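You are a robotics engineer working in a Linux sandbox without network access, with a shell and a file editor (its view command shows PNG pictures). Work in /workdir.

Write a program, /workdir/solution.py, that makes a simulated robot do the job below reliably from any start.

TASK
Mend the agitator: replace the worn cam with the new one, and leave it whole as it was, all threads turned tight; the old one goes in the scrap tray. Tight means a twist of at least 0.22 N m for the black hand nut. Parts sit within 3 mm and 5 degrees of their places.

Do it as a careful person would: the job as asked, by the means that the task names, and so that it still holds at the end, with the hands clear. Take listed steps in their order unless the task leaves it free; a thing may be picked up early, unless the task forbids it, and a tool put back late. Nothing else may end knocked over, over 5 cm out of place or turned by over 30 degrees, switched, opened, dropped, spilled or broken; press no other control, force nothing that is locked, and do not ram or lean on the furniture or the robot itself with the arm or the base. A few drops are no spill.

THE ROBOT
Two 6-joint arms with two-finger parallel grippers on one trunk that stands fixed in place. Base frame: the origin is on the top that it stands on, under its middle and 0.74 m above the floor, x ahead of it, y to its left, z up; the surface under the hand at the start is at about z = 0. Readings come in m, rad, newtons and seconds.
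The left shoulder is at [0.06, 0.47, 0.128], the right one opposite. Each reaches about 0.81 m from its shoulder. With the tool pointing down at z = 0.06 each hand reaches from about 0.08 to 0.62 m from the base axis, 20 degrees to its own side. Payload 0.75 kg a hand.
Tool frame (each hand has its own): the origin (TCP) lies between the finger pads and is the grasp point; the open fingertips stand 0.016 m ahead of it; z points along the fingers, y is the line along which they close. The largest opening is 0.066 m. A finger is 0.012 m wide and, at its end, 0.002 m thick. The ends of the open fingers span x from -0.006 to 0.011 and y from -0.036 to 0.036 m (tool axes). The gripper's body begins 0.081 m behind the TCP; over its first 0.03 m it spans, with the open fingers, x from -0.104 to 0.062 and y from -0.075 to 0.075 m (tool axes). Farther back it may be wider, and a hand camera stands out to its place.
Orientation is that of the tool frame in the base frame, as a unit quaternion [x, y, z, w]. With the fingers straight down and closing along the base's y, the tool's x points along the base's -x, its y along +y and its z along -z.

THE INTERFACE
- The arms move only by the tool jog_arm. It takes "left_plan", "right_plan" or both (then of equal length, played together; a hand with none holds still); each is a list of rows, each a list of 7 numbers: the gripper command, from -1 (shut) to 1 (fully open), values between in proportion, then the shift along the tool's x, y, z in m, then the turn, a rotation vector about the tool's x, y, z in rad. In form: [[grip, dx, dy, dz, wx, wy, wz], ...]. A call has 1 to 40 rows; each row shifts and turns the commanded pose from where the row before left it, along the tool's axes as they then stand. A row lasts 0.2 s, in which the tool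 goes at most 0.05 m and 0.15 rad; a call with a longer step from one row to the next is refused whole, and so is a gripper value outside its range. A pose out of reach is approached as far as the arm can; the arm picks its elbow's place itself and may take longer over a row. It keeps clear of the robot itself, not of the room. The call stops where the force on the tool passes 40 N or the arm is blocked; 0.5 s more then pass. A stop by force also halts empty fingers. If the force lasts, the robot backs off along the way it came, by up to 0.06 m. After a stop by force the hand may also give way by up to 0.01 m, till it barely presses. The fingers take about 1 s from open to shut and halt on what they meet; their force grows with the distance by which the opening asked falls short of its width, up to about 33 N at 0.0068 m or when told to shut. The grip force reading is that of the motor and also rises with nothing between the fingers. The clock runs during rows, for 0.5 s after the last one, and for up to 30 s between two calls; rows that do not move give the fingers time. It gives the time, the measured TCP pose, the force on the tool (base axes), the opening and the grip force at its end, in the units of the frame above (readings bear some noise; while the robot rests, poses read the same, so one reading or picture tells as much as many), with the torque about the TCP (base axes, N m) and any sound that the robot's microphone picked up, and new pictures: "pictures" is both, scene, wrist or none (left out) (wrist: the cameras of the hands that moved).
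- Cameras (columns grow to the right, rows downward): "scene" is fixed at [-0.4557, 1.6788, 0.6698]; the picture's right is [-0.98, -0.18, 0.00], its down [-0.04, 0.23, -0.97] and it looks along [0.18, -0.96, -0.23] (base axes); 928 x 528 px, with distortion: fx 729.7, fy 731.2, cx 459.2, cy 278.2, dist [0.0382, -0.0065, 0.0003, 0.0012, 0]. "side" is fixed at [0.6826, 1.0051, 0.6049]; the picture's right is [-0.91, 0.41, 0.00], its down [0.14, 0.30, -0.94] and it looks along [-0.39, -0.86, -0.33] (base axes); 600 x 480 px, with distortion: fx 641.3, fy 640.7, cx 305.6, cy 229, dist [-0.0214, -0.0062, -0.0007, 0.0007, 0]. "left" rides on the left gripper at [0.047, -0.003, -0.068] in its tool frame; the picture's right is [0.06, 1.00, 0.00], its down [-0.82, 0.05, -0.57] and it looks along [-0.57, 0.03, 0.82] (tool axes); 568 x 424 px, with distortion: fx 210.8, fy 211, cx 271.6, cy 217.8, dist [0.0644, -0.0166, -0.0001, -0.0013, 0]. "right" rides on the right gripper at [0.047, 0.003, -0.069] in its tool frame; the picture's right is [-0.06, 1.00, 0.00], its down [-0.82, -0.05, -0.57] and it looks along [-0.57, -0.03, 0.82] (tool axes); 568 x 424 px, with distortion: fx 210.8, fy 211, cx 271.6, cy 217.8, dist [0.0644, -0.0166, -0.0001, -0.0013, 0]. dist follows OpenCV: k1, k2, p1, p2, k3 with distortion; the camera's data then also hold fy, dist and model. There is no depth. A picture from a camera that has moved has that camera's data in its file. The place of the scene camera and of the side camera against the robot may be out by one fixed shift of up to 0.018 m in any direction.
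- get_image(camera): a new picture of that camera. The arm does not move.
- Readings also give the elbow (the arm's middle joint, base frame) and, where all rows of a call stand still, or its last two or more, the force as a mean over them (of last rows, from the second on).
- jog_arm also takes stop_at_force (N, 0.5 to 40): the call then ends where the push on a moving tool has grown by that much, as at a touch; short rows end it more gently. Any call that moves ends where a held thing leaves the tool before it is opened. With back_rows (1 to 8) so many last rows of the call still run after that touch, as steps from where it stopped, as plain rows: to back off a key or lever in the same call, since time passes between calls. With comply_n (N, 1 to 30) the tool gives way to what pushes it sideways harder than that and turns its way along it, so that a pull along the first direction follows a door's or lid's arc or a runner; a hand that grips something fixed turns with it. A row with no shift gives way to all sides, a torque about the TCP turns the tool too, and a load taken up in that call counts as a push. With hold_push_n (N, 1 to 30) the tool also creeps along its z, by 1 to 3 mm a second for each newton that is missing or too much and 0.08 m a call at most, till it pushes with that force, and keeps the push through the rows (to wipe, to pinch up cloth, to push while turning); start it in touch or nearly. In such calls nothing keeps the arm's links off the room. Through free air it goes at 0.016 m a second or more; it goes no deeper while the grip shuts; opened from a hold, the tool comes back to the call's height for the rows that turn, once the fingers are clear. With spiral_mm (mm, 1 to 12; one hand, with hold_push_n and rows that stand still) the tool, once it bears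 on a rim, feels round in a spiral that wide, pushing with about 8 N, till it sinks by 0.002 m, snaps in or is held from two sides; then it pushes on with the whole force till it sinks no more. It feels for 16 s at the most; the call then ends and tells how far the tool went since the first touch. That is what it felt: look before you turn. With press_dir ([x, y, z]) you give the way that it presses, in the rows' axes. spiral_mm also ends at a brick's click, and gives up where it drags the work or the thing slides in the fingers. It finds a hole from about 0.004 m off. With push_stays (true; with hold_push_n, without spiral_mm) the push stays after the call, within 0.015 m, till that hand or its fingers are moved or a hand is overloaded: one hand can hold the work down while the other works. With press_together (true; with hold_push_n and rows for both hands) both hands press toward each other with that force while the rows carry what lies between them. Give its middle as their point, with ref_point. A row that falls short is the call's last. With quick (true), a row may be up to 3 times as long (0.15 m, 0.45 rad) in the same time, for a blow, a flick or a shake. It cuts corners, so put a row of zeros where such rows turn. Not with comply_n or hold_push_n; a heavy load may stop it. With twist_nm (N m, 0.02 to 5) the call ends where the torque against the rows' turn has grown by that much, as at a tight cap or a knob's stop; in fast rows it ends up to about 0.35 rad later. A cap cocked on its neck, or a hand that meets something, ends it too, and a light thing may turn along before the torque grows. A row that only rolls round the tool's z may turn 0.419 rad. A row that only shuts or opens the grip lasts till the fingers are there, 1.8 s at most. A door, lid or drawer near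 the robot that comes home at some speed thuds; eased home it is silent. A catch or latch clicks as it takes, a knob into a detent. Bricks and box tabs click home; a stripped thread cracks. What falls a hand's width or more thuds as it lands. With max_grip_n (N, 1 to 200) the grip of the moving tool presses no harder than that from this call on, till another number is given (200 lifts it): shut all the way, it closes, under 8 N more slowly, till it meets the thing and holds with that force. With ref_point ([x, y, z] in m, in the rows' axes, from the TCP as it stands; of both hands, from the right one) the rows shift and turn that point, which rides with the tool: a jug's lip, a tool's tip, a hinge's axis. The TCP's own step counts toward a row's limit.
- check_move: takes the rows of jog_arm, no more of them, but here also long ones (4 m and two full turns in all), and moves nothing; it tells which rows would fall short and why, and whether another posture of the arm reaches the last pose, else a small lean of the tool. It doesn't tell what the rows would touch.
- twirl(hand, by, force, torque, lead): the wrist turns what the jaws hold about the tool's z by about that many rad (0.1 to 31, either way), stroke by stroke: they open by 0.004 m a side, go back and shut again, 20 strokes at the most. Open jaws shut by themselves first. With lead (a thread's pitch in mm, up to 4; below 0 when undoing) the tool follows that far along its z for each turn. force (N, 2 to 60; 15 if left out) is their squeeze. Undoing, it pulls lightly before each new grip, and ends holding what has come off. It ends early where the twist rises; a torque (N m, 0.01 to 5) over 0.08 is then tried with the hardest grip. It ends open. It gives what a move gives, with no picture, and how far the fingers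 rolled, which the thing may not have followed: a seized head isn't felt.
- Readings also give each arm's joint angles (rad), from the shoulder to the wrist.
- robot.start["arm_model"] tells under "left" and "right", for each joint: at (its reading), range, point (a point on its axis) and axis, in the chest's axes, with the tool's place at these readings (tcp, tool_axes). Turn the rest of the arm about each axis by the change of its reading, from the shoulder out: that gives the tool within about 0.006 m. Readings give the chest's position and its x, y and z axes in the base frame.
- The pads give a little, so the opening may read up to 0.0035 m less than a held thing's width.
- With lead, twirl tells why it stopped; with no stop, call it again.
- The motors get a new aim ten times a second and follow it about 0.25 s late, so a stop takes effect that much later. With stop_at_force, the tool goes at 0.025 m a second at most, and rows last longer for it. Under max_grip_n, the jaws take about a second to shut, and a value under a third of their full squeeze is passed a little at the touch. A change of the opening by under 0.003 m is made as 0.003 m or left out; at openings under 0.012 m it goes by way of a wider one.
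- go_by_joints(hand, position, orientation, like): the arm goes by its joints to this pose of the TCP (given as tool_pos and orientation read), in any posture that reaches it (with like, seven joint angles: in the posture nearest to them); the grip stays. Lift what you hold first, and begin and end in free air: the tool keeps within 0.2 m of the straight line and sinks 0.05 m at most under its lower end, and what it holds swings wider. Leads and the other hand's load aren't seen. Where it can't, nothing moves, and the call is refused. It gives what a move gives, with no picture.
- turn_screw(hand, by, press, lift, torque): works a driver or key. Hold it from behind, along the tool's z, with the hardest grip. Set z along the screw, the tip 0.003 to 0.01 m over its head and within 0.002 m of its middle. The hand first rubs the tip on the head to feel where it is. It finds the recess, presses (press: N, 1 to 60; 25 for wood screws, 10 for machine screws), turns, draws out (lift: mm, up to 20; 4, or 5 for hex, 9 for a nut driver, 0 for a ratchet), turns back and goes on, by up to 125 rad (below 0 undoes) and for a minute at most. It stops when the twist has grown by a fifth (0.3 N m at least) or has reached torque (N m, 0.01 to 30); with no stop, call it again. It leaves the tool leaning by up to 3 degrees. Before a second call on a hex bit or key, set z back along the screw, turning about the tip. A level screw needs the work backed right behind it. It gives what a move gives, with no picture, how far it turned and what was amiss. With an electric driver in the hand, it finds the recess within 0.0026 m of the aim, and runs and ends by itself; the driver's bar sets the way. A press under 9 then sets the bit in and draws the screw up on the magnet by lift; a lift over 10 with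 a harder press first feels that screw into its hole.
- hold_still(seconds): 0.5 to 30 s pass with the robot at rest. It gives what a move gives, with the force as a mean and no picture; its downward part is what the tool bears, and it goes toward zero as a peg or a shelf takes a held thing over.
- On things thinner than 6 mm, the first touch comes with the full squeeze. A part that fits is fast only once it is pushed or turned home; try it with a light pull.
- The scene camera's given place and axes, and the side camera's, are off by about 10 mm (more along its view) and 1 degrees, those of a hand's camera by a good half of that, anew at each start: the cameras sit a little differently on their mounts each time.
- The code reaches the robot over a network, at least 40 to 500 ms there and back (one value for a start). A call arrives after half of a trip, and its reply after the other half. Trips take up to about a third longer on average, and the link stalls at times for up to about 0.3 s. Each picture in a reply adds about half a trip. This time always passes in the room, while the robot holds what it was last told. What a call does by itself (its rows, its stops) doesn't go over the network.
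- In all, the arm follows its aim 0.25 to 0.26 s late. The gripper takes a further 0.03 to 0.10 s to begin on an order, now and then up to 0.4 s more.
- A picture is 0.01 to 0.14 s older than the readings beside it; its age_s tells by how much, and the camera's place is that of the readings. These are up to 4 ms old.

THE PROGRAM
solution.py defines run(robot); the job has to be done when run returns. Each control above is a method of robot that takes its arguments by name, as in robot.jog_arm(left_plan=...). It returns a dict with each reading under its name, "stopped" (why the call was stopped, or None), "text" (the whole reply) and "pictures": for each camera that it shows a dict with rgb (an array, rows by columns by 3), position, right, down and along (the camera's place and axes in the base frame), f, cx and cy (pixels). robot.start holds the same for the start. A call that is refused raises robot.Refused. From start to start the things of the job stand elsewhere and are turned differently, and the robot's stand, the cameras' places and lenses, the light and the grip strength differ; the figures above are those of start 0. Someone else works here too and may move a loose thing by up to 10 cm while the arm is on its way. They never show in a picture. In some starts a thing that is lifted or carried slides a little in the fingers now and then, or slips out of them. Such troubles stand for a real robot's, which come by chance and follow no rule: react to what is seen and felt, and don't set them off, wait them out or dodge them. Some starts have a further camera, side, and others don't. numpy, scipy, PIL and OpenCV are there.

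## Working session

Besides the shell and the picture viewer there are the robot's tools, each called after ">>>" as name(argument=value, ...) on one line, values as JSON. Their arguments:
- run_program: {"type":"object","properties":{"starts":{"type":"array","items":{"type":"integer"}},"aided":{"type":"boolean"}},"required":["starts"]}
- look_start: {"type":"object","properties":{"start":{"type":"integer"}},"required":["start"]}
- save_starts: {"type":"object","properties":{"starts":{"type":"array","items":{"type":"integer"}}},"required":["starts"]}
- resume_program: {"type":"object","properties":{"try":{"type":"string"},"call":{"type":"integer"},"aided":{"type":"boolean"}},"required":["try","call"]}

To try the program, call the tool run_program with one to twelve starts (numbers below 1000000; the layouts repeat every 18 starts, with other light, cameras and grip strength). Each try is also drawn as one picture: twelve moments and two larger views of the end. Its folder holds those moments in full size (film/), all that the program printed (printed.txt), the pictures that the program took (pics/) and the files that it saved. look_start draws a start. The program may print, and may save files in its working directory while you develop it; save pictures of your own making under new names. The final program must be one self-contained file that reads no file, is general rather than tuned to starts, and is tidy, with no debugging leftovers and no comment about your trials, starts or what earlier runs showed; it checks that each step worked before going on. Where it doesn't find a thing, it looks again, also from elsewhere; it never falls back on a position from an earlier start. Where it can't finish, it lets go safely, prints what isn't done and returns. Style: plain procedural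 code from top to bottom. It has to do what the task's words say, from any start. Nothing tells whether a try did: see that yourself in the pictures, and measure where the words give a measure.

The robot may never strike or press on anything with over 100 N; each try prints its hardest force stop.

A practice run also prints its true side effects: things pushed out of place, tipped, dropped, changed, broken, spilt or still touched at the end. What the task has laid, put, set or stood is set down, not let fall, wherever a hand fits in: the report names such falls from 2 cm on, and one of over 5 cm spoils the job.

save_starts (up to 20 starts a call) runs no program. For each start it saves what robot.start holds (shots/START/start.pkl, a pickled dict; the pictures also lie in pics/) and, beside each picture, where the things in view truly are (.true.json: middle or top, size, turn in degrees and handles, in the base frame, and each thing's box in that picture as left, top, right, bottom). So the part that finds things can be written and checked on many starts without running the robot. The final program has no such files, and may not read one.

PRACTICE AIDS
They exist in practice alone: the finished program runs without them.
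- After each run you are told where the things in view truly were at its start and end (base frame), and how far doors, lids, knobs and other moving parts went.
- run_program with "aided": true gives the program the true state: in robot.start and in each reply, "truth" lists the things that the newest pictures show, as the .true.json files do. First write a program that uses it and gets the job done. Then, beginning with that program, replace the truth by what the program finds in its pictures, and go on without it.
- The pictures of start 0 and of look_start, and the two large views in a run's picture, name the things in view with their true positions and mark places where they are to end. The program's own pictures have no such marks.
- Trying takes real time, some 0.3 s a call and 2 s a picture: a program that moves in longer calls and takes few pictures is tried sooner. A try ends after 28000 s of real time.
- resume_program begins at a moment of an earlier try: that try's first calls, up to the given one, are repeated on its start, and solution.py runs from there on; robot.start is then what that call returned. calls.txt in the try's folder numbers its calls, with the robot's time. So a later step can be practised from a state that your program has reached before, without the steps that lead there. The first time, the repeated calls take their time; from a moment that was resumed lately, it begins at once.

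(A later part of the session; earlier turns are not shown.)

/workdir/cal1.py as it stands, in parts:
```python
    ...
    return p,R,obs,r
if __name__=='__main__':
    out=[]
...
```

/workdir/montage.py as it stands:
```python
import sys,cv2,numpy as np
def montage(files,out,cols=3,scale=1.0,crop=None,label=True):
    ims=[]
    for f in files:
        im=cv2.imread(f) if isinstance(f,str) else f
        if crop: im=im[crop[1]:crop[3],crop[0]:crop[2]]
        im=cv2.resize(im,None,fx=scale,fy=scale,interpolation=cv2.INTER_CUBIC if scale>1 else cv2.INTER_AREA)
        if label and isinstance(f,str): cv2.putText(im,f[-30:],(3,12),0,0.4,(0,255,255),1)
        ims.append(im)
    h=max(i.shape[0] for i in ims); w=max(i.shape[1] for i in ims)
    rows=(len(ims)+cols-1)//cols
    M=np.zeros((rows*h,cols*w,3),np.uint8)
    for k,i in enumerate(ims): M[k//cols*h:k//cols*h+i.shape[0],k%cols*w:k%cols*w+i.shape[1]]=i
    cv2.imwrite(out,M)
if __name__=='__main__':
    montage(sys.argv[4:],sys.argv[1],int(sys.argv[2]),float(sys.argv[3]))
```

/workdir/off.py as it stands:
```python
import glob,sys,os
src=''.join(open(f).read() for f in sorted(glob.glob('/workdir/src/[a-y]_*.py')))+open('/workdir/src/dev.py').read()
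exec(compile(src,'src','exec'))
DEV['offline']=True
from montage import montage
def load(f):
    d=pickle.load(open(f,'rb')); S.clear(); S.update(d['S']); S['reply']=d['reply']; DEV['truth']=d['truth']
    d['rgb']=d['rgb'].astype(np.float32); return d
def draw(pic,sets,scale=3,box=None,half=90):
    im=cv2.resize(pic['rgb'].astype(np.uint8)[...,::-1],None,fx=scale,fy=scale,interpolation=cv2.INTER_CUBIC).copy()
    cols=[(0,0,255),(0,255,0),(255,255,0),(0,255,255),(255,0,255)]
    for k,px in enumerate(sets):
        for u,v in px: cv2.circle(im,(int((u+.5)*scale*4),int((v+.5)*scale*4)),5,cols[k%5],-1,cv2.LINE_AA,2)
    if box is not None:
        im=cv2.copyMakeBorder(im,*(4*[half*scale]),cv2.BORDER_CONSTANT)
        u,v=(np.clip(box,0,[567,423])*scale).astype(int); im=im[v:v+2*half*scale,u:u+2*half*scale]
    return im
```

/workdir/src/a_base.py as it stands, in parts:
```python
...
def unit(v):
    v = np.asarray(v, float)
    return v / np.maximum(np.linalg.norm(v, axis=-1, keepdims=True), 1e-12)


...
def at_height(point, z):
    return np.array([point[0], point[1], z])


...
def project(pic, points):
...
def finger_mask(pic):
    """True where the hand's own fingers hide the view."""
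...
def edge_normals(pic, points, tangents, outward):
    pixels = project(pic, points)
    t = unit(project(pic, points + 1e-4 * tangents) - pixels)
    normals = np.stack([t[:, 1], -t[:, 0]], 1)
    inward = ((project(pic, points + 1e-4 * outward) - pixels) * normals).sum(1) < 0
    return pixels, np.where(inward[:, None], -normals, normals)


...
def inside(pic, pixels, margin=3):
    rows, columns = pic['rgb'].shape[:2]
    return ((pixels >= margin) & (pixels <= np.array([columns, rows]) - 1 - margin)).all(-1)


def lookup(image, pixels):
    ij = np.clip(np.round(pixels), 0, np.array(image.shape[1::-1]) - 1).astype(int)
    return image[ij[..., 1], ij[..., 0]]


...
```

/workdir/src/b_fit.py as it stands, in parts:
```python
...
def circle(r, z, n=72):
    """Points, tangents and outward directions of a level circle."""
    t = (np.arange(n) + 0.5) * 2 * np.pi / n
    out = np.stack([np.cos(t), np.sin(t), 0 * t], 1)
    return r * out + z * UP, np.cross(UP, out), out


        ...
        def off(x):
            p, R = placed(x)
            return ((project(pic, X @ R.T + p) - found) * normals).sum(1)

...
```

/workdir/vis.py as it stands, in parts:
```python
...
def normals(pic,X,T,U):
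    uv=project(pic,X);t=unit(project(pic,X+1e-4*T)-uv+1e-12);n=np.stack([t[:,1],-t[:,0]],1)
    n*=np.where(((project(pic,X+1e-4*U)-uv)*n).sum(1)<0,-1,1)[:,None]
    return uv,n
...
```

```bash
cd /workdir && cat > dim1.py <<'E'
exec(open('/workdir/off.py').read())
def cedges(pic,pixels,normals,reach):
    im=np.sqrt(pic['rgb']+4)*16
    s=np.arange(-reach-1,reach+1.01,0.5); t=np.stack([-normals[:,1],normals[:,0]],1); prof=0
    for o in (-1,0,1):
        P=(pixels+o*t)[:,None]+s[None,:,None]*normals[:,None]
        prof=prof+np.stack([map_coordinates(im[...,c],[P[...,1],P[...,0]],order=1,mode='nearest') for c in range(3)],-1)/3
    fall,s=np.linalg.norm(prof[:,:-4]-prof[:,4:],axis=-1),s[2:-2]
    k=np.clip(np.argmax(fall*(1-0.4*(s/reach)**2),1),1,len(s)-2)
    a,b,c=(fall[np.arange(len(k)),k+j] for j in (-1,0,1))
    place=s[k]+0.5*np.clip(0.5*(a-c)/np.minimum(a-2*b+c,-1e-6),-1,1)
    return pixels+place[:,None]*normals,b
def multi(files,c,r,z,arc=None,reaches=(5,3,2,1.5),each=False):
    pics=[load(f) for f in files]; x=np.array([c[0],c[1],r,z],float)
    for reach in reaches:
        obs=[]
        for pic in pics:
            X,T,O=circle(1,0,60); W=X*x[2]+[x[0],x[1],x[3]]
            px,n=edge_normals(pic,W,T,O); keep=inside(pic,px)&~lookup(finger_mask(pic),px)
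            if arc: keep&=(O@unit(at_height(pic['eye']-W.mean(0),0)))*arc>0
            f,b=cedges(pic,px[keep],n[keep],reach); g=b>8
            obs.append((X[keep][g],f[g],n[keep][g]))
        def res(x): return np.concatenate([((project(p,X*x[2]+[x[0],x[1],x[3]])-f)*n).sum(1) for p,(X,f,n) in zip(pics,obs)])
        o=least_squares(res,x,loss='cauchy',f_scale=0.5,x_scale=1e-3); x=o.x
    print((x*1e3).round(2),'med',np.median(abs(o.fun)).round(2),len(o.fun))
    return [draw(p,[project(p,X*x[2]+[x[0],x[1],x[3]]),f],4,project(p,np.array([x[0],x[1],x[3]])),55) for p,(X,f,n) in zip(pics,obs)]
F=lambda r,*n:[f'runs/{r}_start0/p{k:03d}.pkl' for k in n]
if __name__=='__main__':
    ims=[]
    print('ring top on stack'); ims+=multi(F('013',71,72,73,74),(.2195,-.0305),.024,.159)
    print('ring bore on stack'); multi(F('013',71,72,73,74),(.2195,-.0305),.012,.159)
    print('cam top on stack'); ims+=multi(F('013',90,91,92,93),(.2195,-.0305),.021,.147)
    print('post top'); multi(F('013',90,91,92,93),(.2195,-.0305),.010,.156)
    print('auger top'); ims+=multi(F('013',109,110,111,112),(.2195,-.0305),.024,.125)
    print('ring table'); multi(F('013',88,89),(.1425,-.266),.024,.012)
    print('ring bore table'); multi(F('013',88,89),(.1425,-.266),.012,.012)
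    print('nut top table'); multi(F('013',69,70),(.176,-.182),.017,.021)
    print('nut top stack'); multi(F('009',33,34,35),(.219,-.030),.017,.18)
    montage(ims,'v/a.png',4)
E
python3 dim1.py
```

```text
ring top on stack
[218.95 -32.27  24.11 159.86] med 0.32 223
ring bore on stack
[218.92 -30.15  11.61 158.81] med 0.64 231
cam top on stack
[218.85 -32.8   20.97 148.15] med 0.38 233
post top
[218.79 -32.43  11.63 156.31] med 0.19 236
auger top
[219.42 -32.73  26.16 125.64] med 0.27 219
ring table
[ 142.15 -268.87   23.15   15.42] med 0.35 120
ring bore table
[ 142.18 -269.06   11.5    14.77] med 0.29 120
nut top table
[ 176.84 -181.85   16.11   25.24] med 0.25 120
nut top stack
[218.05 -32.21  17.01 181.  ] med 0.32 164
```

View /workdir/v/a.png

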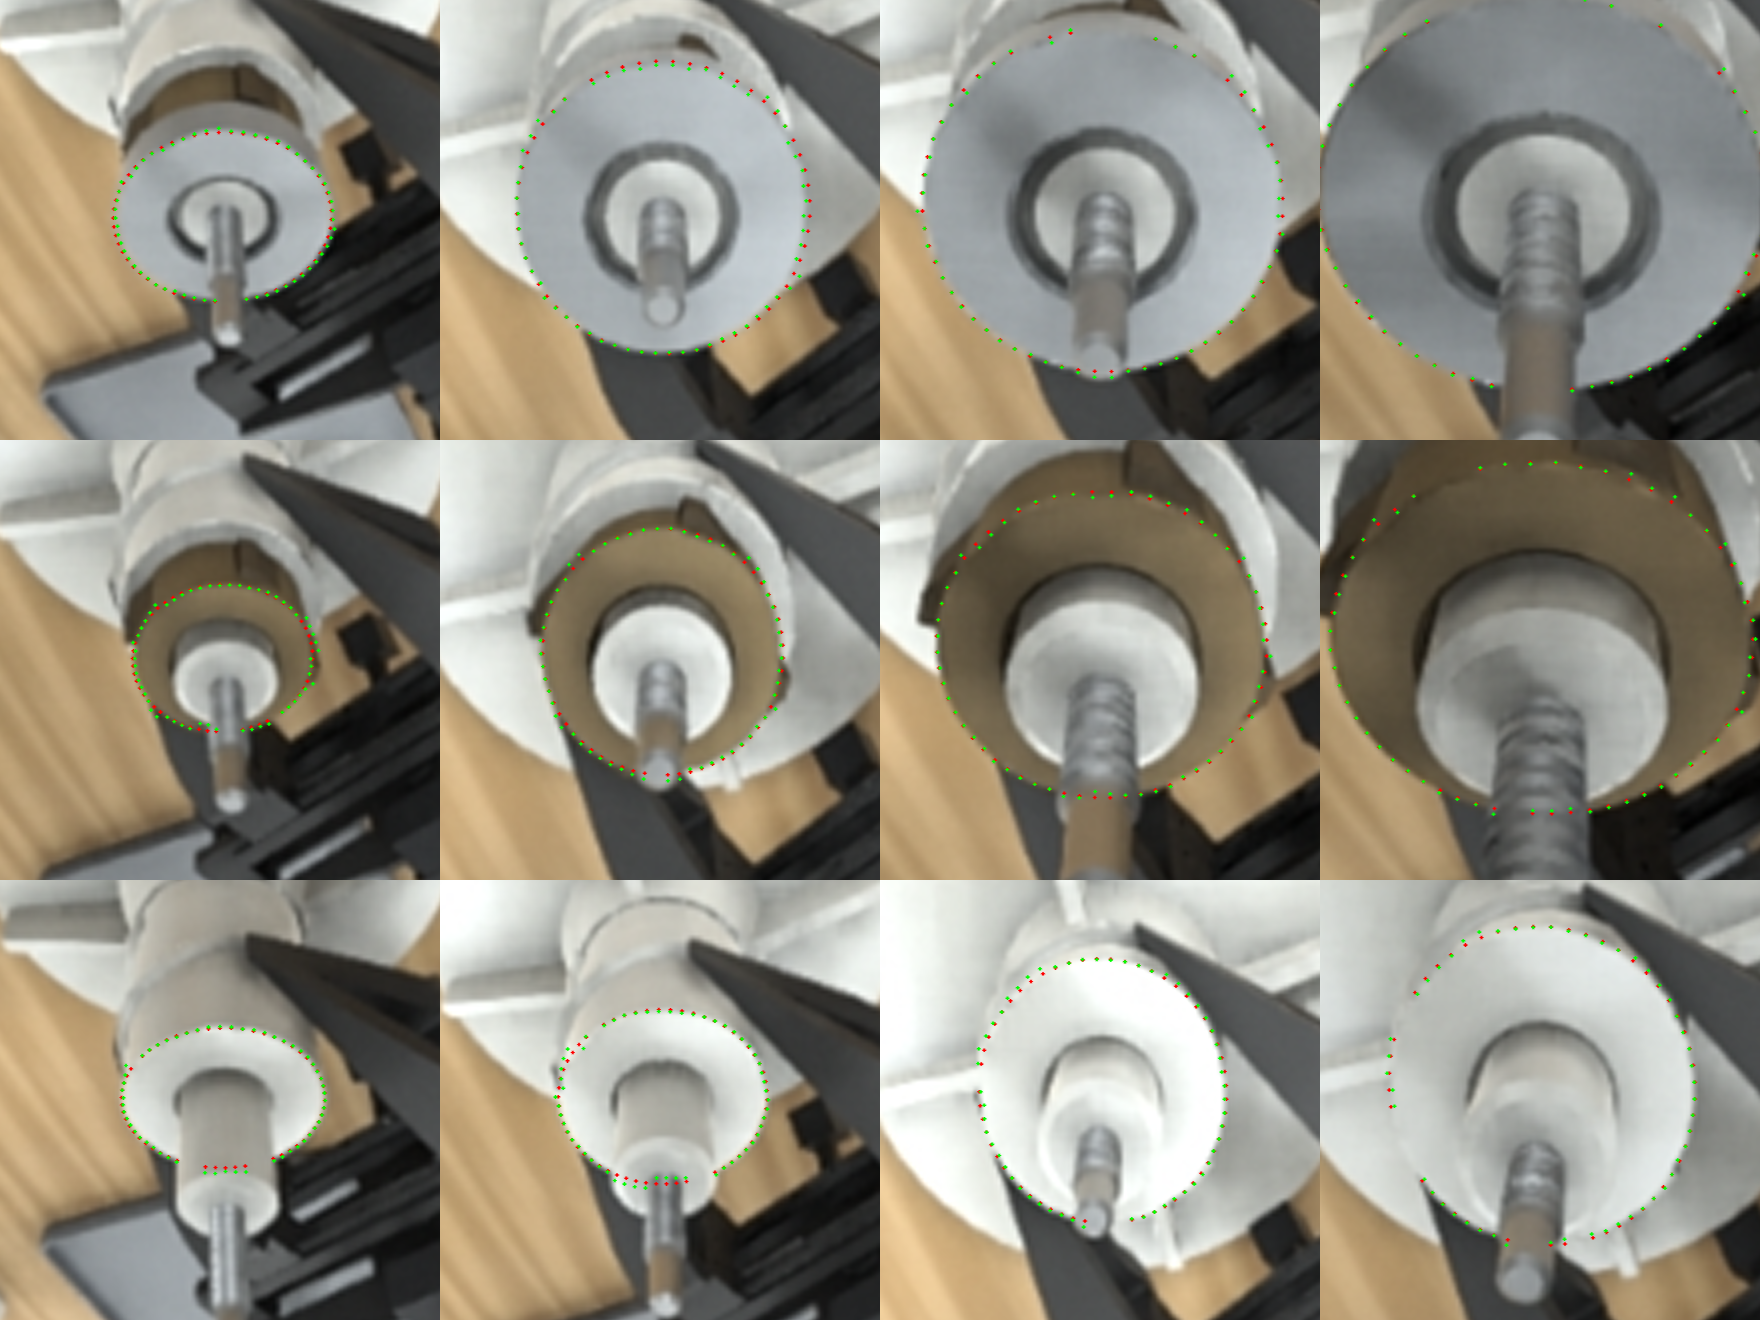

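```bash
cd /workdir && cat > dim2.py <<'E'
exec(open('/workdir/dim1.py').read().split("if __name__")[0])
ims=[]
print('chamfer top'); ims+=multi(F('013',71,72,73,74),(.219,-.0323),.0092,.159,reaches=(2,1.5))
print('ring bore'); multi(F('013',71,72,73,74),(.219,-.0323),.012,.160,reaches=(2,1.5))
print('stud tip'); ims+=multi(F('013',71,72,73,91),(.219,-.0323),.0025,.193,reaches=(3,2,1.5))
print('nut bore');  ims+=multi(F('013',69,70,66,67),(.1768,-.1818),.0037,.025,reaches=(3,2,1.5))[:2]
ims+=multi(F('013',109,110),(.219,-.0327),.0115,.1563,reaches=(2,1.5))
montage(ims,'v/a.png',4)
import json
t=json.load(open(glob.glob('shots/0/pics/*side*.true.json')[0])); print(json.dumps(t)[:2500])
E
python3 dim2.py
```

```text
chamfer top
[218.93 -31.98   9.67 157.89] med 0.18 227
ring bore
[218.73 -32.1   12.44 158.92] med 0.33 233
stud tip
[219.   -31.83   2.2  193.54] med 0.38 235
nut bore
[ 176.53 -182.36    4.06   25.13] med 0.1 125
[219.31 -31.48  11.88 155.12] med 0.14 111
{"time_s": 0.0, "things": [{"name": "agitator base", "centre": [0.218, -0.028, 0.096], "size": [0.18, 0.18, 0.192], "yaw": -53.0, "tilt": 0, "foot_top_z": [0.0, 0.192], "box": [265, 293, 357, 343]}, {"name": "agitator auger", "centre": [0.218, -0.028, 0.09], "size": [0.052, 0.049, 0.07], "yaw": -53.0, "tilt": 0, "foot_top_z": [0.055, 0.125], "box": [294, 259, 325, 301]}, {"name": "new cam", "centre": [0.295, 0.285, 0.016], "size": [0.052, 0.052, 0.022], "yaw": -90.0, "tilt": 0, "foot_top_z": [0.005, 0.027], "box": [336, 396, 365, 424]}, {"name": "thrust ring", "centre": [0.218, -0.028, 0.153], "size": [0.048, 0.046, 0.012], "yaw": -53.0, "tilt": 0, "foot_top_z": [0.147, 0.159], "box": [297, 242, 323, 256]}, {"name": "black hand nut", "centre": [0.218, -0.028, 0.169], "size": [0.034, 0.032, 0.021], "yaw": -53.0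, "tilt": 0, "foot_top_z": [0.159, 0.18], "box": [300, 238, 319, 248]}, {"name": "blue softener cap", "centre": [0.218, -0.028, 0.201], "size": [0.056, 0.053, 0.04], "yaw": -53.0, "tilt": 0, "foot_top_z": [0.181, 0.221], "box": [294, 208, 325, 238]}, {"name": "worn cam", "centre": [0.218, -0.028, 0.136], "size": [0.047, 0.047, 0.022], "yaw": -53.0, "tilt": 0, "foot_top_z": [0.125, 0.147], "box": [298, 252, 323, 266]}, {"name": "scrap tray", "top": [0.308, -0.278, 0.005], "size": [0.134, 0.114], "yaw": -115.0}, {"name": "scrap tray", "centre": [0.308, -0.278, 0.015], "size": [0.14, 0.12, 0.03], "yaw": -115.0, "tilt": 0, "foot_top_z": [0.0, 0.03], "box": [195, 257, 257, 294]}, {"name": "agitator leaflet", "centre": [0.53, -0.021, 0.133], "size": [0.42, 0.193, 0.265], "yaw": -95.0, "tilt": 0, "foot_top_z": [0.0, 0.265], "box": [90, 185, 231, 441]}, {"name": "spares tray", "centre": [0.315, 0.24, 0.007], "size": [0.2, 0.17, 0.014], "yaw": -90.0, "tilt": 0, "foot_top_z": [0.0, 0.014], "box": [252, 357, 406, 458]}]}
```

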